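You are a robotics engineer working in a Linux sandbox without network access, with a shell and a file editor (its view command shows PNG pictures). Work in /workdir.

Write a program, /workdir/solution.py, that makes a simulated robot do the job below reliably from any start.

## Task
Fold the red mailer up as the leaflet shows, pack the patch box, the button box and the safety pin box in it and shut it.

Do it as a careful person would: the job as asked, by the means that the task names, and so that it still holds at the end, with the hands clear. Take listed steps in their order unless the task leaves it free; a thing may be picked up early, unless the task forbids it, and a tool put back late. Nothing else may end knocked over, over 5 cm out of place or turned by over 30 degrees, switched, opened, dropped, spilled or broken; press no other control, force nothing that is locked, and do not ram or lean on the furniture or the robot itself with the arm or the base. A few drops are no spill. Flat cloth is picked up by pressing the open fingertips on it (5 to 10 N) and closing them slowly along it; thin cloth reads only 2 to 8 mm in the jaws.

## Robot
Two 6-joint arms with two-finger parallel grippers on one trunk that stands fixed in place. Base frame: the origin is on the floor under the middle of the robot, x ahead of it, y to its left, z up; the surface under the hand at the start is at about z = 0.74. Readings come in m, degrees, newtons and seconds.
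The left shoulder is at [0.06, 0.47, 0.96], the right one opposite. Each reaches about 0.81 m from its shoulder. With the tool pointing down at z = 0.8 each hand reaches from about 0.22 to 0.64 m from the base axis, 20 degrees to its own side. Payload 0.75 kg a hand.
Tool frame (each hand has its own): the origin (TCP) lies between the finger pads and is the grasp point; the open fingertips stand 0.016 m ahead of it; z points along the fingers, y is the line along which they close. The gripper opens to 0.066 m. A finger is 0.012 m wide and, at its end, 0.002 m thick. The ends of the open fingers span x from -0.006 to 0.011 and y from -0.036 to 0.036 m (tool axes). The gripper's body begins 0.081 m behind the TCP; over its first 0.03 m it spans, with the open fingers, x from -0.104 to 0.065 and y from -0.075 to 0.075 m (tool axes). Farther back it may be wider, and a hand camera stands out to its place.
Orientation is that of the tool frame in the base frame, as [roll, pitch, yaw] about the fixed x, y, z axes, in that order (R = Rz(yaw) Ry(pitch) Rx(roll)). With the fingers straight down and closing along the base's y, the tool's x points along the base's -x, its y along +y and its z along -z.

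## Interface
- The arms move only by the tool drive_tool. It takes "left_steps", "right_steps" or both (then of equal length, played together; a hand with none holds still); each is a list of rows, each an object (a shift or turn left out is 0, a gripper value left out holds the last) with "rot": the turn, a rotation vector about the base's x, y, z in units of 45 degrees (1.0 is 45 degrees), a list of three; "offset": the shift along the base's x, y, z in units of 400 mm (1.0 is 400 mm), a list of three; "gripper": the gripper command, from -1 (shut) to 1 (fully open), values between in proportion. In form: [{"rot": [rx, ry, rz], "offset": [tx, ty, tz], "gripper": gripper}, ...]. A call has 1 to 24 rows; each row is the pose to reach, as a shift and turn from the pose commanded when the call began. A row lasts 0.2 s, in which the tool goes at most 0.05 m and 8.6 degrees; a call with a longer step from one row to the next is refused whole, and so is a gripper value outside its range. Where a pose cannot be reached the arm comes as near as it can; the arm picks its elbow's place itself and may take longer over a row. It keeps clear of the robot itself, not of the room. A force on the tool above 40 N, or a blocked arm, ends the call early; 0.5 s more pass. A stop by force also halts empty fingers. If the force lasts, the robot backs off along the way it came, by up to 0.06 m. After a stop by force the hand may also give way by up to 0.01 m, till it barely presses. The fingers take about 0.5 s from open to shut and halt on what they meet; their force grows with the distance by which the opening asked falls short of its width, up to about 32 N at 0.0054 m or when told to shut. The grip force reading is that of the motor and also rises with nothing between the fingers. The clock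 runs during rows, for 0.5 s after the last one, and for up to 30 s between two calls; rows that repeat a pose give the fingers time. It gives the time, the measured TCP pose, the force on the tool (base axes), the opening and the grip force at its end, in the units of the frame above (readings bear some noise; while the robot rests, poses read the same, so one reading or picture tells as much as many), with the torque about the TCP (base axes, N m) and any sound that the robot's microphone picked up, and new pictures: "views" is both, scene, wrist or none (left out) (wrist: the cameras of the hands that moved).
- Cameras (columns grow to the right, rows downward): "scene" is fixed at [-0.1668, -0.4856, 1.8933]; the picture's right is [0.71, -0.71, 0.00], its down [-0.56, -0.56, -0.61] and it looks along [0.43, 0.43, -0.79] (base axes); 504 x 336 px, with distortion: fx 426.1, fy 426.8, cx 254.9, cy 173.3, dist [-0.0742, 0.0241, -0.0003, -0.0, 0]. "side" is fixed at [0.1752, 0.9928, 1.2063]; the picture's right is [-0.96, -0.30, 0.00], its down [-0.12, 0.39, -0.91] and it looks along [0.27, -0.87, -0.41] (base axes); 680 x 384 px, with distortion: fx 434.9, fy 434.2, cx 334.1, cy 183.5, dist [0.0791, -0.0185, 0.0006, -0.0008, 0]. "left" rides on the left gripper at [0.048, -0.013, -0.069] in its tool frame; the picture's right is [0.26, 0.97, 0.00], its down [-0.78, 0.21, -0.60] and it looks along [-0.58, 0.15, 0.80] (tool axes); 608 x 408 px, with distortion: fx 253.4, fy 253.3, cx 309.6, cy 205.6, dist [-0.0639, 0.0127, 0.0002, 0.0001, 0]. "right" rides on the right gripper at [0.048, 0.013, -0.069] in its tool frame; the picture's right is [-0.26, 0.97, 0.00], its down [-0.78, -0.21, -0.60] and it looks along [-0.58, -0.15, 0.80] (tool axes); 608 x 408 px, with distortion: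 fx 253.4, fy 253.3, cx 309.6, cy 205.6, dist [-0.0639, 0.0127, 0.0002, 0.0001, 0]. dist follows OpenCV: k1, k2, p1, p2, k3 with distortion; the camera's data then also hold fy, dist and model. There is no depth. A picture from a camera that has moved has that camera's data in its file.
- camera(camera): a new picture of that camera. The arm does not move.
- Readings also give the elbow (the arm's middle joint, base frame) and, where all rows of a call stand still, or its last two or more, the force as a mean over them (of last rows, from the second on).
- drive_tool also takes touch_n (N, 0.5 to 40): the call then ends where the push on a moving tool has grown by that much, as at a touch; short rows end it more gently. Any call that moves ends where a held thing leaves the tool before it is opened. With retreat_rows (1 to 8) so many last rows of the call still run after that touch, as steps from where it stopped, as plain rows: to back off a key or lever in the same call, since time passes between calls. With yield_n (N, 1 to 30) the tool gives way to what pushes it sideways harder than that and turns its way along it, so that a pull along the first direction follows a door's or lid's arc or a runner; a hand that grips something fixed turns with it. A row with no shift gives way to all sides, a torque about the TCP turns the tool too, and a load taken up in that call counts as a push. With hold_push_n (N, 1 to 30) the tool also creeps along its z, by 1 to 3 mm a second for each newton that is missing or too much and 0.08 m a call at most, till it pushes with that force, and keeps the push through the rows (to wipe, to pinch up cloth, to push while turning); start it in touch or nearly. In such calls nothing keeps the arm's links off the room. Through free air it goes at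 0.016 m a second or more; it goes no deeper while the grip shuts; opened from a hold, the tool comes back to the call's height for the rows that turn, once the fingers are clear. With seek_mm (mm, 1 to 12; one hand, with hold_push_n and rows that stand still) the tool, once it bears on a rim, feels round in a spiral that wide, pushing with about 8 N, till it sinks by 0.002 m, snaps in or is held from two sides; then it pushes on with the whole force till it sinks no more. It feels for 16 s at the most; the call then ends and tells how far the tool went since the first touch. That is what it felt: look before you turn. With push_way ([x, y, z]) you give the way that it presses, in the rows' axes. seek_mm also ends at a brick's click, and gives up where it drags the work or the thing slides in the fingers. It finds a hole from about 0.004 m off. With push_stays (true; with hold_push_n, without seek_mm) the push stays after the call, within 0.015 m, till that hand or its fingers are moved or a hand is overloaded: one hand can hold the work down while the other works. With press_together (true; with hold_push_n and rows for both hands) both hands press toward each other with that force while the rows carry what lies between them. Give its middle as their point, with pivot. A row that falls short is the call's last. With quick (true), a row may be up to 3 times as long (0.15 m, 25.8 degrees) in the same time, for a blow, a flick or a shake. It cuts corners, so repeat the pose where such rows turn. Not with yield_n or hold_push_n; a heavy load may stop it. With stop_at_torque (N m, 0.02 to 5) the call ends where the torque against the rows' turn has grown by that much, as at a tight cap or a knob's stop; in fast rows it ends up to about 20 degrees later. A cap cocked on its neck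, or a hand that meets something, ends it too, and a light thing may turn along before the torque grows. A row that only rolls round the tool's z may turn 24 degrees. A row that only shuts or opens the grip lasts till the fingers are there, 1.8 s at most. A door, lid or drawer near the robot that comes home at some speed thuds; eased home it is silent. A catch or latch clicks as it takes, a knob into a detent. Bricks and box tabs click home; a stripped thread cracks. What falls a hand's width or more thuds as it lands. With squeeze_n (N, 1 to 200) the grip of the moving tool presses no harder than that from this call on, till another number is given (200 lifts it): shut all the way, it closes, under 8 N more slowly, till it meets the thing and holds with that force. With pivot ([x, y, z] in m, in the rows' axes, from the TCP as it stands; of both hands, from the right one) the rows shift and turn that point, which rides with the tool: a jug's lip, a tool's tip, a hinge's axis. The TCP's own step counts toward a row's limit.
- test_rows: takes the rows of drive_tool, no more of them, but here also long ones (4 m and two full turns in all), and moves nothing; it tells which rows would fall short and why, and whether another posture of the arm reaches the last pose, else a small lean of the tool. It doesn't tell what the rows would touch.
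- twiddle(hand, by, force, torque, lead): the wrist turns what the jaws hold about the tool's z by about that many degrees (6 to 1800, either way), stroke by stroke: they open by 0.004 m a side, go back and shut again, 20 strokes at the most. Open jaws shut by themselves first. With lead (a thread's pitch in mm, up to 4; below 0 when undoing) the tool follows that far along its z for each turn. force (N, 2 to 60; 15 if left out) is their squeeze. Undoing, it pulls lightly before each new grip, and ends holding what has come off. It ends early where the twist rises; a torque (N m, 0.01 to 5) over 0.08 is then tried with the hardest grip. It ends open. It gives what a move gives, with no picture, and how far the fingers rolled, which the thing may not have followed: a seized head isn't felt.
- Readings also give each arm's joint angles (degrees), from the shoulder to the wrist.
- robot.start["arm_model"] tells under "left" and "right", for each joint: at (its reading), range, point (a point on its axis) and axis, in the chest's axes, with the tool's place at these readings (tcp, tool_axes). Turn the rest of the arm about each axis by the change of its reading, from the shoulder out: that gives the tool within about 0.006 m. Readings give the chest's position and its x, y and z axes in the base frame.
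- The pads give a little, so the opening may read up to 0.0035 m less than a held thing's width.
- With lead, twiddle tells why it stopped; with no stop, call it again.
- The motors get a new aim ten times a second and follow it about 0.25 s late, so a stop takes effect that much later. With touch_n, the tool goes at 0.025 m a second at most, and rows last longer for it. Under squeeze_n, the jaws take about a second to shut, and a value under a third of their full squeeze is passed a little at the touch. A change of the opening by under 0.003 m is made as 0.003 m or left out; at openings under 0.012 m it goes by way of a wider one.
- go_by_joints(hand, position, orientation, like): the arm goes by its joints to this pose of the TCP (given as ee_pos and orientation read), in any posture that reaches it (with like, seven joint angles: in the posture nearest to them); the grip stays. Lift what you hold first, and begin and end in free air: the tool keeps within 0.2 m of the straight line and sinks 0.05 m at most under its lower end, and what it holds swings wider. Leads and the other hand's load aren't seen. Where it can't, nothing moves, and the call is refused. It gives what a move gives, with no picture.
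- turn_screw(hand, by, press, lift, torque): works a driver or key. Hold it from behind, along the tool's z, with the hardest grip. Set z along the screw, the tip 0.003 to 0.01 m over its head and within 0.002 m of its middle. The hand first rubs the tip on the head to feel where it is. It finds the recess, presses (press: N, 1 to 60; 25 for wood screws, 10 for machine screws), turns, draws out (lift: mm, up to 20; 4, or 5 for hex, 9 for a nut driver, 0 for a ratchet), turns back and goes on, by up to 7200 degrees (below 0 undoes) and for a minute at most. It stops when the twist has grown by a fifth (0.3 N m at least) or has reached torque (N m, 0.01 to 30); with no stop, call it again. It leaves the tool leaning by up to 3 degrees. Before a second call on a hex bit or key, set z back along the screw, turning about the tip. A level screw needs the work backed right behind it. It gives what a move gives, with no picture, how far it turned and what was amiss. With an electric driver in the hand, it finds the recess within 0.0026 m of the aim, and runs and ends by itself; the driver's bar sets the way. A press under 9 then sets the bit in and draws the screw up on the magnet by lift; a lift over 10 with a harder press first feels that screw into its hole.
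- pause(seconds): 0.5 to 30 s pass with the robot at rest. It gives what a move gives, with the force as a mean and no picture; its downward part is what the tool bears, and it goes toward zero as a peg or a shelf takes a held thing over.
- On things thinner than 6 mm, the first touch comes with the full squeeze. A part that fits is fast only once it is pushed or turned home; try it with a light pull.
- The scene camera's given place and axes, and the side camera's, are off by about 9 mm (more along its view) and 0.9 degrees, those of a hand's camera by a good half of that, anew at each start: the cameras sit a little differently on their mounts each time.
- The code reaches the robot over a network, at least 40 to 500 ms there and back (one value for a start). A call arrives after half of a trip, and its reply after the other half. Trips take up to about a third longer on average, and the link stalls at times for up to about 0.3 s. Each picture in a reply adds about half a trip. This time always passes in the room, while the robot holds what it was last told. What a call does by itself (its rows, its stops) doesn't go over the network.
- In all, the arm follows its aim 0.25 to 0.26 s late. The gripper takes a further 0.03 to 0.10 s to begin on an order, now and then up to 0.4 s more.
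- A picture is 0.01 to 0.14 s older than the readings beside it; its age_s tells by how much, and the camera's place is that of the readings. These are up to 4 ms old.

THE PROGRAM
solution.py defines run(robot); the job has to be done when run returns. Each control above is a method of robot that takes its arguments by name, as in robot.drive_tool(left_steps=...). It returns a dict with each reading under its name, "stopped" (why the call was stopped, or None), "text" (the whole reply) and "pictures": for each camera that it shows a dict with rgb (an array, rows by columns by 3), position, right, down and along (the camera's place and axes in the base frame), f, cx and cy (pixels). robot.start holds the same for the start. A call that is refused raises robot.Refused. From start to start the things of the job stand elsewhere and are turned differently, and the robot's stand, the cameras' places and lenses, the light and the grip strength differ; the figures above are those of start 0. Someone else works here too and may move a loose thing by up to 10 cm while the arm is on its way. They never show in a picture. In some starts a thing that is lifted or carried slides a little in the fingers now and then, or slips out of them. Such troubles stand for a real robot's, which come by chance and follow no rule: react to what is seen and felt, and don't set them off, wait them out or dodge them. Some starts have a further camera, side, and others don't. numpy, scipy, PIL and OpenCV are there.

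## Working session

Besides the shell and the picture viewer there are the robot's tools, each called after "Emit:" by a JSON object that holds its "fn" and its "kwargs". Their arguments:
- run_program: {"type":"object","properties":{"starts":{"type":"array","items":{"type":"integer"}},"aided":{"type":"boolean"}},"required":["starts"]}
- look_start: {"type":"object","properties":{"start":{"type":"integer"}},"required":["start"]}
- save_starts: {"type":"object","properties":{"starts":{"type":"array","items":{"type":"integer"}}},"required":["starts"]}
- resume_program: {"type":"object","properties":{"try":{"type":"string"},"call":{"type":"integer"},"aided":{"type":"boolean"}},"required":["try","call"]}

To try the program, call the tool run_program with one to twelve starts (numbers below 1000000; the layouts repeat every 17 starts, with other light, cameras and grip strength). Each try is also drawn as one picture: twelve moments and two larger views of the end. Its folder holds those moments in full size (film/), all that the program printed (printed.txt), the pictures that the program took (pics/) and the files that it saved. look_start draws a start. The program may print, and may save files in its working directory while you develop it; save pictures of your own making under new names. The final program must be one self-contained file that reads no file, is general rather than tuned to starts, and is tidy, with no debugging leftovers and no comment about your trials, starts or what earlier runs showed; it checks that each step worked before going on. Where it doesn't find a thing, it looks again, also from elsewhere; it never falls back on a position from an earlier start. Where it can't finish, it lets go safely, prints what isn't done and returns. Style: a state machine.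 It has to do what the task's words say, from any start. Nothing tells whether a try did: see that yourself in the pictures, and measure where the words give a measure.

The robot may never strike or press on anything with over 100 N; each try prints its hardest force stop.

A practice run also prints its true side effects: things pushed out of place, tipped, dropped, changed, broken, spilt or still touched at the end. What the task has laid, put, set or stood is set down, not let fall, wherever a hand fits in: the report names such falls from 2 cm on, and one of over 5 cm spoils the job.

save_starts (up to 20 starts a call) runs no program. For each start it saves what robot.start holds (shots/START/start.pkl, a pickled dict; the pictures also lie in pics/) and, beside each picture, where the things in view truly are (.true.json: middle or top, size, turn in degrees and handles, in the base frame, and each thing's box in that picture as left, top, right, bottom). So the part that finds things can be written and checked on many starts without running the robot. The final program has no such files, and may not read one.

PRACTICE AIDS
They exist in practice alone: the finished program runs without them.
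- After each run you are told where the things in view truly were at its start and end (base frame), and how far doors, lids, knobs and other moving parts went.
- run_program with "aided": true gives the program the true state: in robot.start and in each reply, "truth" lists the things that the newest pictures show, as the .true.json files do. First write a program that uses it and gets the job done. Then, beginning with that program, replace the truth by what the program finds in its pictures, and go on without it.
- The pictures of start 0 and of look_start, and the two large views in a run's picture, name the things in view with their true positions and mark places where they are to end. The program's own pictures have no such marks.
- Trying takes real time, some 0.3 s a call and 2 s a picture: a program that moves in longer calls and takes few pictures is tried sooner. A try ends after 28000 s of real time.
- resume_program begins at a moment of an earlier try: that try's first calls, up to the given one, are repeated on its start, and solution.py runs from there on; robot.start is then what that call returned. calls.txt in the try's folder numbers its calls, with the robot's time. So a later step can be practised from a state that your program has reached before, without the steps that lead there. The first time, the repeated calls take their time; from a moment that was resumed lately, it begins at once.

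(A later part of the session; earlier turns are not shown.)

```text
truly, parts that move: red mailer front wall turns from 90 (shut) to 0 (open) degrees: 0 at the start, 0 to 148.1 on the way, 89.4 at the end; red mailer right inner wall turns from 90 (shut) to 0 (open) degrees: 0 at the start, 0 to 108.2 on the way, 89.9 at the end; red mailer left front ear turns from 90 (shut) to 0 (open) degrees: -0 at the start, -27.8 to 151.3 on the way, 89.5 at the end; red mailer right front ear turns from 90 (shut) to 0 (open) degrees: -0 at the start, -27.8 to 158.1 on the way, 89.7 at the end; red mailer right wall top turns from 90 (shut) to 0 (open) degrees: 0 at the start, -0.2 to 98 on the way, 89.5 at the end; red mailer left outer wall turns from 90 (shut) to 0 (open) degrees: -0 at the start, -0.3 to 90.3 on the way, 89.6 at the end; red mailer right outer wall turns from 90 (shut) to 0 (open) degrees: -0 at the start, -1.3 to 90.3 on the way, 89.6 at the end; red mailer left wall top turns from 90 (shut) to 0 (open) degrees: 0 at the start, -0.1 to 99.6 on the way, 90.6 at the end

start 18: the program ran to its end; ended at 1476 s after 785 calls; force stops 0; side effects: none; picture: runs/069_start18/film.png
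truly, at the start (base frame, m): red mailer middle [0.37, 0.355, 0.741], turned -79.0 degrees; patch box middle [0.386, -0.039, 0.748], turned -107.0 degrees; red mailer inside top [0.374, 0.356, 0.743], turned -79.0 degrees; button box middle [0.296, -0.005, 0.748], turned -90.0 degrees; safety pin box middle [0.494, 0.028, 0.748], turned -81.0 degrees; red mailer right inner wall middle [0.411, 0.145, 0.741], turned to 0.0 degrees (shut 90.0, open 0.0); red mailer right wall top middle [0.404, 0.183, 0.741], turned to 0.0 degrees (shut 90.0, open 0.0); red mailer right front ear middle [0.301, 0.218, 0.741], turned to -0.0 degrees (shut 90.0, open 0.0); red mailer right outer wall middle [0.396, 0.222, 0.741], turned to -0.0 degrees (shut 90.0, open 0.0); red mailer left outer wall middle [0.344, 0.487, 0.741], turned to -0.0 degrees (shut 90.0, open 0.0); red mailer left wall top middle [0.337, 0.527, 0.741], turned to 0.0 degrees (shut 90.0, open 0.0); red mailer left back ear middle [0.439, 0.492, 0.741], turned to 0.0 degrees (shut 90.0, open 0.0); red mailer left inner wall middle [0.329, 0.565, 0.741], turned to 0.0 degrees (shut 90.0, open 0.0); red mailer right back ear middle [0.486, 0.254, 0.741], turned to 0.0 degrees (shut 90.0, open 0.0); red mailer left front ear middle [0.255, 0.456, 0.741], turned to -0.0 degrees (shut 90.0, open 0.0); red mailer back wall middle [0.464, 0.373, 0.741], turned to -0.0 degrees (shut 90.0, open 0.0)
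truly, at the end (base frame, m): red mailer middle [0.376, 0.009, 0.741], turned -89.0 degrees; patch box middle [0.38, 0.061, 0.751], turned 0.0 degrees; red mailer inside top [0.38, 0.009, 0.743], turned -89.0 degrees; button box middle [0.38, -0.045, 0.751], turned 1.0 degrees; safety pin box middle [0.381, 0.002, 0.751], turned 1.0 degrees; red mailer left wall top middle [0.373, 0.104, 0.815], turned to 88.4 degrees (shut 90.0, open 0.0); red mailer right wall top middle [0.378, -0.086, 0.815], turned to 89.2 degrees (shut 90.0, open 0.0); red mailer left front ear middle [0.34, 0.104, 0.777], turned to 89.5 degrees (shut 90.0, open 0.0); red mailer left outer wall middle [0.373, 0.108, 0.778], turned to 89.6 degrees (shut 90.0, open 0.0); red mailer left inner wall middle [0.373, 0.101, 0.779], turned to 91.1 degrees (shut 90.0, open 0.0); red mailer right front ear middle [0.345, -0.087, 0.777], turned to 89.6 degrees (shut 90.0, open 0.0); red mailer left lid wing middle [0.375, 0.096, 0.785], turned to 91.5 degrees (shut 90.0, open 0.0); red mailer right outer wall middle [0.378, -0.089, 0.778], turned to 89.6 degrees (shut 90.0, open 0.0); red mailer left back ear middle [0.405, 0.105, 0.776], turned to 89.5 degrees (shut 90.0, open 0.0); red mailer right inner wall middle [0.378, -0.082, 0.779], turned to 90.2 degrees (shut 90.0, open 0.0); red mailer right lid wing middle [0.379, -0.077, 0.785], turned to 90.8 degrees (shut 90.0, open 0.0)
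truly, parts that move: red mailer right inner wall turns from 90 (shut) to 0 (open) degrees: 0 at the start, 0 to 110 on the way, 90.2 at the end; red mailer right wall top turns from 90 (shut) to 0 (open) degrees: 0 at the start, -0.2 to 98.5 on the way, 89.2 at the end; red mailer right front ear turns from 90 (shut) to 0 (open) degrees: -0 at the start, -29.3 to 153.8 on the way, 89.6 at the end; red mailer right outer wall turns from 90 (shut) to 0 (open) degrees: -0 at the start, -1.4 to 90.3 on the way, 89.6 at the end; red mailer left outer wall turns from 90 (shut) to 0 (open) degrees: -0 at the start, -0.3 to 90.3 on the way, 89.6 at the end; red mailer left wall top turns from 90 (shut) to 0 (open) degrees: 0 at the start, 0 to 99.5 on the way, 88.4 at the end; red mailer left back ear turns from 90 (shut) to 0 (open) degrees: 0 at the start, -18.2 to 154.1 on the way, 89.5 at the end; red mailer left inner wall turns from 90 (shut) to 0 (open) degrees: 0 at the start, 0 to 108.2 on the way, 91.1 at the end
```

```bash
cd /workdir; for s in 3 4 6 7 8 10 14 16 30 18; do echo "== $s $(grep -a 'survey' runs/069_start$s/out.txt | tail -1 | cut -c1-130)"; grep -a -i "FAILED\|Trouble\|not done\|gave up\|stopped\|unsettled" runs/069_start$s/out.txt | cut -c1-110; done
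```

```text
== 3    [768] survey (0.374 0.006 0) err -3.5 -1.1 -0.4 h817/902 v0.7 front=90/89 back=92/91 lid=90/92 tuck=90/88
   FAILED shut the lid front=89 back=91 lid=91 tuck=88 lfe=90 lbe=90 lw=91 lo=90 lt=90 li=89 rfe=90 rbe=90 rw=
   FAILED shut the lid front=89 back=91 lid=92 tuck=88 lfe=90 lbe=90 lw=91 lo=90 lt=90 li=89 rfe=90 rbe=90 rw=
== 4    [772] survey (0.374 0.006 2) err -0.6 4.0 0.4 h844/903 v0.7 front=90/89 back=92/91 lid=90/92 tuck=90/88
== 6    [808] survey (0.367 0.009 -1) err 6.6 -0.7 0.0 h864/883 v0.7 front=90/89 back=92/91 lid=90/92 tuck=90/88
   FAILED stow the button box front=90 back=89 lid=-10 lfe=90 lbe=90 lo=90 lt=89 li=91 rfe=90 rbe=90 ro=90 rt=
   FAILED shut the lid front=89 back=91 lid=91 tuck=88 lfe=90 lbe=90 lw=92 lo=90 lt=89 li=91 rfe=90 rbe=90 rw=
== 7    [796] survey (0.380 0.006 3) err 0.5 -0.7 -0.1 h888/923 v0.7 front=90/89 back=92/91 lid=90/92 tuck=90/88
   [103] unsettled [1.3 1.3 6.4]
   [119] unsettled [-0.4 -1.5 -2.4]
   FAILED shut the lid front=89 back=90 lid=81 tuck=97 lfe=90 lbe=90 lw=92 lo=90 lt=90 li=90 rfe=90 rbe=90 rw=
== 8    [726] survey (0.379 0.011 -0) err -2.3 -2.2 0.0 h841/921 v0.7 front=90/89 back=93/91 lid=90/91 tuck=90/88
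== 10    [760] survey (0.376 0.012 3) err 1.8 1.8 -0.5 h750/878 v0.7 front=89/89 back=92/91 lid=90/92 tuck=90/88
   [128] unsettled [ 0.  -0.   3.5]
   FAILED shut the lid front=89 back=91 lid=92 tuck=88 lfe=90 lbe=90 lw=90 lo=90 lt=89 li=91 rfe=90 rbe=90 rw=
== 14    [893] survey (0.373 0.016 -1) err 1.9 -5.8 -0.8 h871/937 v0.7 front=89/89 back=93/91 lid=85/92 tuck=95/88
   FAILED lean the lid back front=80 back=83 lid=-7 lfe=90 lbe=90 rfe=90 rbe=92
   FAILED shut the lid front=89 back=91 lid=91 tuck=88 lfe=90 lbe=90 lw=92 lo=90 lt=90 li=89 rfe=90 rbe=90 rw=
   FAILED shut the lid front=89 back=91 lid=92 tuck=88 lfe=90 lbe=90 lw=92 lo=90 lt=90 li=89 rfe=90 rbe=90 rw=
   FAILED shut the lid front=89 back=91 lid=92 tuck=88 lfe=90 lbe=90 lw=92 lo=90 lt=90 li=89 rfe=90 rbe=90 rw=
   FAILED shut the lid front=89 back=91 lid=92 tuck=88 lfe=90 lbe=90 lw=92 lo=90 lt=90 li=89 rfe=90 rbe=90 rw=
Gave up: could not shut the lid. Not done: shut the lid.
== 16    [756] survey (0.379 0.008 -0) err -3.6 -0.6 -0.2 h887/1036 v0.7 front=90/89 back=92/91 lid=86/92 tuck=95/88
== 30    [794] survey (0.373 0.010 1) err 0.5 2.9 0.6 h707/883 v0.7 front=90/89 back=92/91 lid=90/92 tuck=90/88 rfe=95/90
   FAILED stow the button box front=90 back=89 lid=-10 lfe=90 lbe=90 lo=90 lt=91 li=89 rfe=90 rbe=90 ro=90 rt=
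   FAILED shut the lid front=89 back=91 lid=91 tuck=88 lfe=90 lbe=90 lw=91 lo=90 lt=91 li=89 rfe=90 rbe=90 rw=
== 18    [783] survey (0.376 0.009 1) err 6.4 -5.2 -0.1 h779/917 v0.7 front=90/89 back=93/91 lid=90/91 tuck=90/88
```

```bash
cd /workdir; sed -n '/#8 fold/,$p' runs/069_start12/out.txt | cut -c1-190; echo; sed -n '/#5 slide/,$p' runs/069_start15/out.txt | cut -c1-190
```

```text
[241] t=445 #8 fold the back wall
   [249] width 1.8
   [259] survey (0.433 0.153 30) err 0.7 0.0 -0.2 h502/679 v0.9 back=85/84 lid=9/8
[259] t=508 #9 lift the front edge
   [263] survey (0.433 0.153 30) err 0.9 -0.4 -0.2 h420/556 v1.1 back=85/84 lid=9/10
   [270] width 60.3
   [272] width 60.1
[275] t=544 #10 fold the front wall
   [281] width 6.5
   [289] survey (0.444 0.157 27) err 0.6 -0.6 0.1 h599/778 v1.0 front=87/87 back=84/84 lid=9/10
[289] t=588 #11 shift the tray
   [294] width 2.1
   [301] survey (0.377 0.009 0) err 0.9 1.3 0.0 h444/636 v1.0 front=87/86 back=82/82 lid=11/11
[301] t=616 #12 fold the left front ear
   [314] survey (0.377 0.010 0) err 0.8 0.7 -0.1 h504/732 v1.0 front=79/78 back=82/82 lid=11/11 lfe=91/89
[314] t=651 #13 fold the left back ear
Stopped while trying to fold the left back ear: the left hand cannot reach [0.4 0.1 0.8]
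   FAILED fold the left back ear front=78 back=82 lid=11 lfe=89 lbe=-9 rfe=-9 rbe=-13
   [327] survey (0.377 0.010 0) err 1.1 0.3 -0.0 h827/1075 v0.6 front=79/78 back=82/82 lid=11/11
   [331] survey (0.377 0.010 0) err 1.1 0.4 -0.0 h827/1074 v0.6 front=79/78 back=82/82 lid=11/11 lbe=-10/-9
[331] t=679 #13 fold the left back ear
Stopped while trying to fold the left back ear: the left hand cannot reach [0.4 0.1 0.8]
   FAILED fold the left back ear front=78 back=82 lid=11 lfe=89 lbe=-9 rfe=-9 rbe=-13
   [350] survey (0.378 0.010 0) err 0.7 0.4 -0.0 h824/1073 v0.6 front=79/78 back=82/82 lid=11/11
   [354] survey (0.378 0.010 0) err 0.8 0.4 -0.0 h825/1071 v0.6 front=79/78 back=82/82 lid=11/11 lbe=-10/-9
[354] t=719 #13 fold the left back ear
Stopped while trying to fold the left back ear: the left hand cannot reach [0.4 0.1 0.8]
   FAILED fold the left back ear front=78 back=82 lid=11 lfe=89 lbe=-9 rfe=-9 rbe=-13
   [370] survey (0.378 0.010 0) err 1.1 0.3 -0.0 h830/1075 v0.6 front=79/78 back=83/82 lid=11/11
   [374] survey (0.378 0.010 0) err 0.9 0.3 -0.0 h822/1074 v0.6 front=79/78 back=83/82 lid=11/11 lbe=-10/-9
[374] t=755 #13 fold the left back ear
Stopped while trying to fold the left back ear: the left hand cannot reach [0.4 0.1 0.8]
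   FAILED fold the left back ear front=78 back=82 lid=11 lfe=89 lbe=-9 rfe=-9 rbe=-13
Gave up: could not fold the left back ear. Not done: fold the left back ear, fold the right front ear, fold the right back ear, lean the lid back, right the front wall, raise the right wall,
real time 2112 s

[141] t=303 #5 slide the blank
   [146] survey (0.379 0.264 -10) err 3.0 -0.6 -0.3 h500/636 v0.8 
   [157] survey (0.438 0.156 30) err 0.8 -2.0 -0.3 h417/644 v1.0 
   [162] survey (0.438 0.156 30) err 1.1 -2.5 -0.4 h490/655 v0.8 
   [175] survey (0.441 0.173 30) err 0.4 -2.3 -0.3 h440/662 v0.9 
[175] t=365 #6 measure the blank
   sights [4, 12, 14] fingers [12, 12] miss 0.44 (0.441 0.173 30) err 0.6 -2.3 -0.3 [ 0.2 -0.2  0.3  0.8 -1.8  1.6] [-0.9 -0.1 -0.1  2.2  0.7  1. ]
[219] t=441 #7 lift the wing
   [231] survey (0.441 0.173 30) err 1.0 -2.6 -0.4 h347/452 v0.9 
   [236] width 60.0
   [238] width 60.0
[241] t=500 #8 fold the back wall
   [249] width 2.2
   [259] survey (0.437 0.172 31) err 0.4 -2.2 -0.4 h321/553 v1.0 back=83/82 lid=13/10
[259] t=566 #9 lift the front edge
   [263] survey (0.437 0.172 31) err 0.5 -3.1 -0.4 h252/424 v1.3 back=82/82 lid=14/14
   [267] width 59.5
   [269] width 59.5
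[272] t=600 #10 fold the front wall
   [276] width 8.5
   [277] stopped: stopped in row 10 (left hand): the held thing left the tool; the commanded pose is now the measured one
   [286] survey (0.494 0.184 15) err -29.2 -85.8 4.8 h131/705 v6.6 front=85/43 back=85/78 lid=26/15 lo=16/-0 rfe=-13/1
[286] t=646 #11 shift the tray
   [291] width 0.0 !!
   [297] survey (0.494 0.184 15) err -38.8 -87.8 1.6 h129/560 v5.5 front=81/43 back=85/78 lid=25/15 lo=16/-0 ro=-13/0
   FAILED shift the tray front=43 back=78 lid=15
   [302] survey (0.494 0.184 15) err -35.7 -36.3 -0.2 h225/620 v4.1 front=81/43 back=87/78 lid=25/15 tuck=-10/0 lo=16/-0 rbe=6/-3 ro=-13/0
[302] t=736 #11 shift the tray
   [305] width 0.0 !!
   [311] survey (0.494 0.184 15) err -38.8 -20.9 -0.0 h165/599 v2.4 front=82/43 back=98/78 lid=25/15 tuck=-10/0 lo=27/-0 lt=13/0 rbe=6/-3 ro=-13/0 ri=13/0
   FAILED shift the tray front=43 back=78 lid=15
   [316] survey (0.494 0.184 15) err -35.8 -12.1 -0.8 h254/688 v3.4 front=84/43 back=110/78 lid=25/15 tuck=-10/0 lo=27/-0 lt=25/0 rbe=17/-3 ro=-13/0 ri=13/0
[316] t=819 #11 shift the tray
   [319] width 0.0 !!
   [325] survey (0.494 0.184 15) err -37.5 -16.3 -0.2 h166/608 v3.0 front=81/43 back=99/78 lid=24/15 tuck=-10/0 lo=27/-0 lt=25/0 rbe=17/-3 ro=-13/0 ri=13/0
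   FAILED shift the tray front=43 back=78 lid=15
   [330] survey (0.494 0.184 15) err -36.5 -14.8 -0.8 h242/674 v3.5 front=82/43 back=110/78 lid=25/15 tuck=-10/0 lo=27/-0 lt=25/0 rbe=17/-3 ro=-13/0 ri=24/0
[330] t=902 #11 shift the tray
   [333] width 0.0 !!
   [339] survey (0.494 0.184 15) err -37.6 -12.6 -0.3 h167/595 v2.9 front=81/43 back=100/78 lid=23/15 tuck=-10/0 lo=27/-0 lt=25/0 rbe=17/-3 ro=-13/0 ri=24/0
   FAILED shift the tray front=43 back=78 lid=15
Gave up: could not shift the tray. Not done: shift the tray, fold the left front ear, fold the left back ear, fold the right front ear, fold the right back ear, lean the lid back, right the 
real time 2508 s
```

```bash
cd /workdir; ls; wc -l src/*; cat mk.sh; ls runs | tail -30
```

```text
__pycache__
b.sh
bias.py
bl.py
body.py
body_keep.py
cal.py
chk.py
core.py
cq.py
cs.py
dev.py
dev2.py
dg.py
dry.py
dry.sh
dry1.py
dryf.py
ds.py
ed.py
exp_cal.py
exp_job.py
ff.py
gf.py
keep_front.py
kin.py
lab.py
lg.py
lib0.py
mk.sh
mock.py
mont.py
o.sh
old
pics
pin.py
probe.py
runs
sa.py
sb.py
sheet.py
shots
solution.py
src
start0
sv.py
t1.py
t10.py
t11.py
t12.py
t13.py
t14.py
t2.py
t3.py
t4.py
t5.py
t6.py
t7.py
t8.py
t9.py
tb.py
tb2.py
tb3.py
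tb4.py
tf.py
tq.py
up.py
v
vis.py
   163 src/a_geometry.py
   211 src/b1_vision.py
   288 src/b2_models.py
   338 src/c_arm.py
   250 src/d_bench.py
   477 src/e_folds.py
   341 src/f_boxes.py
    93 src/g_job.py
  2161 total
#!/bin/bash
# mk.sh [run call [state]] : dev build (STOP env = state name at which to stop); mk.sh final : the real program
cd /workdir; for f in src/*.py; do cat $f; echo; echo; done | sed -e :a -e '/^\n*$/{$d;N;ba' -e '}' | cat -s | python3 -c "
import sys,re
s=sys.stdin.read(); s=re.sub(r'\n\n(def |class )',r'\n\n\n\1',s); s=re.sub(r'(\n +\S[^\n]*\n)\n([A-Z_]+[A-Z_, ]* = )',r'\1\n\n\2',s); sys.stdout.write(s)" > core.py
if [ "$1" = final ]; then cp core.py solution.py; else
R=None; [ -n "$1" ] && R="('$1',$2)"
{ cat core.py; echo "RESUME=$R; START=${3:-None}; STOP='$STOP'"; cat dev2.py; [ -f extra.py ] && cat extra.py; } > solution.py; fi
python3 -c "import solution"
061_start13
061_start16
061_start2
061_start3
061_start7
063_start0
063_start1
063_start11
063_start13
063_start14
063_start2
063_start5
063_start9
064_start1
065_start1
066_start1
067_start1
068_start1
069_start10
069_start12
069_start14
069_start15
069_start16
069_start18
069_start3
069_start30
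069_start4
069_start6
069_start7
069_start8
```

```bash
cd /workdir; cat src/a_geometry.py src/b1_vision.py
```

```text
"""Folds a roll-end mailer, packs three small boxes into it and shuts it.

Lengths are in metres and angles in degrees, except in the mailer's own frame, which is in
millimetres: X from the front wall toward the lid, Y to the left, Z up from the table.
"""
import collections
import copy
import itertools
import math
import re

import cv2
import numpy as np
from scipy.optimize import least_squares
from scipy.spatial.transform import Rotation

A = np.array
EX, EY, EZ = np.eye(3)
TABLE = 0.74
CARD = 0.003
CELL = 0.004
GRID = np.stack(np.meshgrid(np.arange(0.15, 0.9, CELL), np.arange(-0.6, 0.8, CELL), indexing='ij'), -1)
CELLS = np.dstack([GRID, np.full(GRID.shape[:2], TABLE)])


class Trouble(Exception):
    """A step did not work and cannot be put right."""


class Stopped(Exception):
    """A move of this arm ended early."""

    def __init__(self, arm, why):
        super().__init__(why)
        self.arm = arm


def unit(v):
    v = A(v, float)
    return v / np.linalg.norm(v)


def rotm(v):
    return cv2.Rodrigues(A(v, float))[0]


def rotv(R):
    return Rotation.from_matrix(R).as_rotvec()


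def rot(axis, deg):
    return rotm(unit(axis) * math.radians(deg))


def rz(deg):
    return rot(EZ, deg)


def cosd(a):
    return math.cos(math.radians(a))


def sind(a):
    return math.sin(math.radians(a))


def wrap(a, period=360):
    return (a + period / 2) % period - period / 2


def turn_between(R0, R1):
    return math.degrees(np.linalg.norm(rotv(R1 @ R0.T)))


def aim(azimuth, tilt, roll=0):
    """Axes of a hand whose fingers lean by tilt from straight down toward azimuth.

    With no roll the fingers lie side by side and the hand's camera is beneath them; a roll of 90
    puts one finger under the other and the camera on the left."""
    return rz(azimuth) @ rot(EY, -tilt) @ np.diag([-1.0, 1.0, -1.0]) @ rz(roll)


def arc(cx, cy, r, a0, a1):
    return [(cx + r * cosd(a), cy + r * sind(a)) for a in np.linspace(a0, a1, 5)]


def make_panels():
    """name: (parent, point on the crease, its axis, outline), all as the blank lies flat."""
    panels = {}

    def add(name, parent, pivot, axis, outline):
        poly = A(outline, float) / 1000
        if cv2.contourArea(poly.astype('float32'), True) < 0:
            poly = poly[::-1]
        panels[name] = (parent, A([*pivot, 1.5]) / 1000, A(axis, float), poly)

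    add('base', None, (0, 0), EZ, [(-59, -98.3), (59, -98.3), (59, 98.3), (-59, 98.3)])
    add('front', 'base', (-59, 0), EY,
        [(-59, -95), (-59, 95), (-132, 95)] + arc(-132, 0, 10, 90, -90) + [(-132, -95)])
    add('back', 'base', (59, 0), -EY, [(59, -95), (59, 95), (132.2, 95), (132.2, -95)])
    add('lid', 'back', (132.2, 0), -EY, [(132.2, -87.2), (132.2, 87.2), (247, 87.2), (247, -87.2)])
    add('tuck', 'lid', (247, 0), -EY,
        [(247, -82.3), (247, 82.3)] + arc(294.7, 64.3, 18, 90, 0) + arc(294.7, -64.3, 18, 0, -90))
    ear = [(62, 95), (130, 95), (127.5, 125), (114, 149.8), (62, 149.8)]
    wing = [(134, 87.2), (239.5, 87.2), (217, 151), (183, 151), (170, 142), (159.7, 133),
            (147.7, 119.4), (138.3, 104)]
    for side, s in (('l', 1), ('r', -1)):
        for name, parent, y, k, outline in (
                ('fe', 'front', 95, -1, ear), ('be', 'back', 95, 1, ear), ('w', 'lid', 87.2, 1, wing),
                ('o', 'base', 98.3, 1, [(-60.2, 98.3), (60.2, 98.3), (60.2, 171.3), (-60.2, 171.3)]),
                ('t', side + 'o', 171.3, 1, [(-57, 171.3), (57, 171.3), (57, 178.2), (-57, 178.2)]),
                ('i', side + 't', 178.2, 1, [(-56, 178.2), (56, 178.2), (53.2, 248.5), (-53.2, 248.5)])):
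            add(side + name, parent, (0, s * y), s * EX, [(k * u, s * v) for u, v in outline])
    return panels


PANELS = make_panels()


def panel_frames(angles):
    """name: (R, t), which take a panel from the flat blank to its place at these crease angles."""
    frames = {}
    for name, (parent, pivot, axis, _) in PANELS.items():
        if parent is None:
            frames[name] = (np.eye(3), np.zeros(3))
        else:
            R = rot(axis, angles.get(name, 0.0))
            Rp, tp = frames[parent]
            frames[name] = (Rp @ R, tp + Rp @ (pivot - R @ pivot))
    return frames


def on(panel, point, angles):
    """Where a point of the flat blank comes to lie when it goes with this panel."""
    R, t = panel_frames(angles)[panel]
    return R @ A(point, float) + t * 1000


class Place:
    """Where the mailer's base lies on the table."""

    def __init__(self, x, y, yaw):
        self.x, self.y, self.yaw = x, y, yaw
        self.R, self.t = rz(yaw), A([x, y, TABLE])

    def at(self, *mm):
        return self.t + self.R @ np.ravel(mm) / 1000

    def pose(self, point, R, grip=0, push=(0, 0, 0)):
        """Takes (point, axes, opening in mm, push in N) from the mailer's frame to the robot's."""
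        return self.at(point), self.R @ R, grip / 1000, self.R @ A(push, float)

    def local(self, p):
        return (A(p) - self.t) @ self.R * 1000

    def toward(self, other, share, turn=None):
        return Place(*(self.t + (other.t - self.t) * share)[:2],
                     self.yaw + wrap(other.yaw - self.yaw) * (share if turn is None else turn))

    def near(self, other, metres, degrees):
        return np.linalg.norm(self.t - other.t) < metres and abs(wrap(self.yaw - other.yaw)) < degrees


class View:
    """A picture with its lens and the place of its camera."""

    def __init__(self, picture):
        self.rgb = picture['rgb'].astype('float32')
        f = picture['f']
        self.K = A([[f, 0, picture['cx']], [0, picture.get('fy', f), picture['cy']], [0, 0, 1]])
        self.dist = A(picture.get('dist', [0] * 5), float)
        u, _, v = np.linalg.svd(np.column_stack([picture[k] for k in ('right', 'down', 'along')]))
        self.R, self.t = u @ v, A(picture['position'], float)
        self.slack = (0.0007, 0.003)

    def pixel(self, Q):
        """Pixels of points that are given in the camera's frame."""
        z = np.maximum(Q[..., 2], 1e-3)
        x, y = Q[..., 0] / z, Q[..., 1] / z
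        k1, k2, p1, p2, k3 = self.dist
        r2 = np.minimum(x * x + y * y, 2.5)
        g = 1 + r2 * (k1 + r2 * (k2 + r2 * k3))
        u = x * g + 2 * p1 * x * y + p2 * (r2 + 2 * x * x)
        v = y * g + p1 * (r2 + 2 * y * y) + 2 * p2 * x * y
        return np.stack([self.K[0, 0] * u + self.K[0, 2], self.K[1, 1] * v + self.K[1, 2]], -1)

    def project(self, P):
        return self.pixel((P - self.t) @ self.R)

    def inside(self, uv, margin=4):
        h, w = self.rgb.shape[:2]
        return ((uv[..., 0] > margin) & (uv[..., 0] < w - 1 - margin)
                & (uv[..., 1] > margin) & (uv[..., 1] < h - 1 - margin))

    def sees(self, P):
        Q = (P - self.t) @ self.R
        return (Q[..., 2] > 0.5 * np.linalg.norm(Q, axis=-1)) & self.inside(self.pixel(Q))

    def sample(self, uv):
        uv = uv.astype('float32')
        return cv2.remap(self.rgb, uv[..., 0], uv[..., 1], cv2.INTER_LINEAR)

    def normals(self, Q, along, outward):
        """Unit normals in the picture of edges that run along `along` through the points Q."""
        uv = self.pixel(Q)
        d = self.pixel(Q + along * 1e-4) - uv
        n = np.column_stack([d[:, 1], -d[:, 0]]) / (np.linalg.norm(d, axis=1, keepdims=True) + 1e-12)
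        return uv, n * np.where(np.sum((self.pixel(Q + outward * 1e-4) - uv) * n, 1) < 0, -1, 1)[:, None]

    def gradients(self, Q, n):
        """How far the pixels move along n when the points Q move by a metre along each axis."""
        uv = self.pixel(Q)
        return np.stack([np.sum((self.pixel(Q + e * 1e-5) - uv) * n, 1) / 1e-5 for e in np.eye(3)], 1)


def excess(c, i, j):
    """By what share the colours c hold more of channel i than of channel j."""
    return (c[..., i] - c[..., j]) / (c[..., i] + c[..., j] + 6)


def redness(c):
    return excess(c, 0, 1)


def is_card(c):
    return (redness(c) > 0.2) & (excess(c, 1, 2) < 0.2)


def is_yellow(c):
    return (excess(c, 1, 2) > 0.3) & (redness(c) > 0) & (redness(c) < 0.24)


def is_blue(c):
    return (excess(c, 2, 0) > 0.1) & (excess(c, 2, 1) > 0.08)


def is_green(c):
    return (redness(c) < -0.21) & (excess(c, 1, 2) > 0.1)


def is_white(c):
    return (c.min(-1) > 0.76 * c.max(-1)) & (c.min(-1) > 80) & (redness(c) > -0.045)


def is_table(c):
    green = c[..., 1]
    return (redness(c) < np.where(green > 30, -0.02, -0.04)) & (green > 14) & (green > 0.97 * c[..., 2])


def card_on_table(c):
    """Rates each step of the profiles c as a change from card to table."""
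    red, table = redness(c), is_table(c)
    ok = (red[:, :-14] > 0.17) & (red[:, 2:-12] > 0.17) & table[:, 12:-2] & table[:, 14:]
    return np.where(ok, red[:, 5:-9] - red[:, 9:-5], -9), c[..., 0] - c[..., 1]


def card_on_light(c):
    """The same, where the background may also be something as light as the card's red."""
    red, green = redness(c), c[..., 1]
    clear = is_table(c)[:, 12:] | ((red[:, 12:] < 0.05) & (green[:, 12:] > 1.1 * c[:, :-12, 0]))
    ok = (red[:, :-14] > 0.17) & (red[:, 2:-12] > 0.17) & clear[:, :-2] & clear[:, 2:]
    return np.where(ok, red[:, 5:-9] - red[:, 9:-5], -9), c[..., 0] - green


def cut_on_card(c):
    """Rates each step of the profiles c as the middle of a pale cut edge with red card on both sides."""
    red = redness(c)
    sides = np.minimum(red[:, :-14], red[:, 14:])
    middle = (red[:, 6:-8] + red[:, 7:-7] + red[:, 8:-6]) / 3
    dip = np.maximum(np.percentile(red, 70, axis=1, keepdims=True) - 0.03 - red, 0)
    return np.where(sides > 0.25, sides - middle - 0.04, -9), -200 * (np.cumsum(dip, 1) - dip / 2)


def finger_on_light(c):
    """Rates each step of the profiles c as a change from a dark finger to something lighter."""
    v = c.max(2)
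    dark, light = np.maximum(v[:, :-14], v[:, 2:-12]), np.minimum(v[:, 12:-2], v[:, 14:])
    ok = (dark < 70) & (light > 1.6 * dark + 12)
    return np.where(ok, (v[:, 9:-5] - v[:, 5:-9]) / (light + 5) - 0.1, -9), -v


def find_edges(view, uv, n, reach, rate):
    """Looks along the normals n for the edge that `rate` describes; gives its pixels and which are found."""
    steps = np.arange(-reach - 4, reach + 4.01, 0.5)
    score, level = rate(view.sample(uv[:, None] + n[:, None] * steps[None, :, None]))
    score = score - 0.003 * abs(steps[7:-7])
    rows, k = np.arange(len(uv)), score.argmax(1)
    window = level[rows[:, None], k[:, None] + np.arange(15)]
    high, low = window[:, :3].mean(1, keepdims=True), window[:, -3:].mean(1, keepdims=True)
    share = np.clip((window - low) / np.maximum(high - low, 1), -0.2, 1.2)
    found = uv + n * (steps[k + 7] + (share.sum(1) - 7.5) * 0.5)[:, None]
    return found, (score[rows, k] > 0) & view.inside(found)


def fit_pose(view, R, t, edges, rate, reaches, slack):
    """Fits the pose (R, t) of a rigid thing in the camera's frame to its edges in the picture."""
    R0, t0 = R, t
    for reach in reaches:
        P, along, outward = edges(-R.T @ t)
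        Q = P @ R.T + t
        uv, n = view.normals(Q, along @ R.T, outward @ R.T)
        found, good = find_edges(view, uv, n, reach, rate)
        good &= (Q[:, 2] > 0.02) & view.inside(uv)
        if good.sum() < 15:
            return None
        P, n, found = P[good], n[good], found[good]
        for _ in range(6):
            Q = P @ R.T + t
            miss = np.sum((found - view.pixel(Q)) * n, 1)
            G = view.gradients(Q, n)
            J = np.hstack([G, np.cross(Q, G)])
            scale = max(0.5, min(reach / 2, 1.5 * np.median(abs(miss))))
            weight = 1 / (1 + (miss / scale) ** 2)
            info = J.T @ (J * weight[:, None])
            gone = np.append(t - R @ R0.T @ t0, rotv(R @ R0.T))
            prior = (2 * scale / np.repeat(slack, 3)) ** 2
            x = np.linalg.solve(info + np.diag(prior), J.T @ (weight * miss) - prior * gone)
            R, t = rotm(x[3:]) @ R, rotm(x[3:]) @ t + x[:3]
    return dict(R=R, t=t, info=info, hits=int((abs(miss) < 1).sum()), found=len(miss))


def outline_points(gap=0.001):
    """Points round each flat panel: its number, the points, their outward normals and which border on card."""
    shapes = [(p[3] * 1e4).astype('float32') for p in PANELS.values()]
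    found = []
    for part, (name, (_, _, _, poly)) in enumerate(PANELS.items()):
        for a, b in zip(poly, np.roll(poly, -1, 0)):
            length, d = np.linalg.norm(b - a), unit(b - a)
            out, count = A([d[1], -d[0]]), int(length / 0.004) - 1
            for s in np.linspace(0.004, length - 0.004, count) if count > 1 else [length / 2]:
                p = a + d * s
                covered = any(cv2.pointPolygonTest(shape, tuple((p + out * e) * 1e4), False) >= 0
                              for shape in shapes for e in (0.001, gap))
                if not (name in ('li', 'ri') and abs(p[1]) > 0.248 and 0.016 < abs(p[0]) < 0.046):
                    found.append((part, [*p, 0], [*out, 0], covered))
    return [A(column) for column in zip(*found)]


def make_rim():
    _, points, normals, covered = outline_points(0.007)
    return points[~covered], normals[~covered]


RIM, RIM_NORMALS = make_rim()


def blank_edges(eye):
    facing = np.sum((eye - RIM) * RIM_NORMALS, 1) > 0
    return RIM + np.where(facing, CARD / 2, CARD)[:, None] * EZ, np.cross(EZ, RIM_NORMALS), RIM_NORMALS


def fit_blank(view, place):
    """The pose of the flat blank in the camera's frame, if enough of its outline is seen."""
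    fit = fit_pose(view, view.R.T @ place.R, view.R.T @ (place.t - view.t), blank_edges, card_on_table,
                   (40, 25, 14, 8, 4, 3), (0.04, 0.15))
    return fit if fit and fit['hits'] > 70 and fit['hits'] > 0.85 * fit['found'] else None


def finger_edges(width):
    """The edges of both fingertips that the hand's camera sees, in the frame of the tips."""
    points, along, outward = [], [], []
    for s in (1, -1):
        mirror = A([1, s, 1])
        for start, d, steps in (([4.86, 2.29, 0], [0.205, 0.415, -1], np.linspace(3, 25, 12)),
                                ([-4.86, 0, 0], [-0.357, 0.097, -1], np.linspace(3, 25, 12)),
                                ([-4.86, 0, 0], [1, 0, 0], np.linspace(1.5, 8.2, 10))):
            for k in steps:
                p = A(start) + A(d) * k
                points.append((p / 1000 + EY * width / 2) * mirror)
                along.append(A(d) * mirror)
                outward.append(unit(p - [0, 2, -8]) * mirror)
    return A(points), A(along), A(outward)
```

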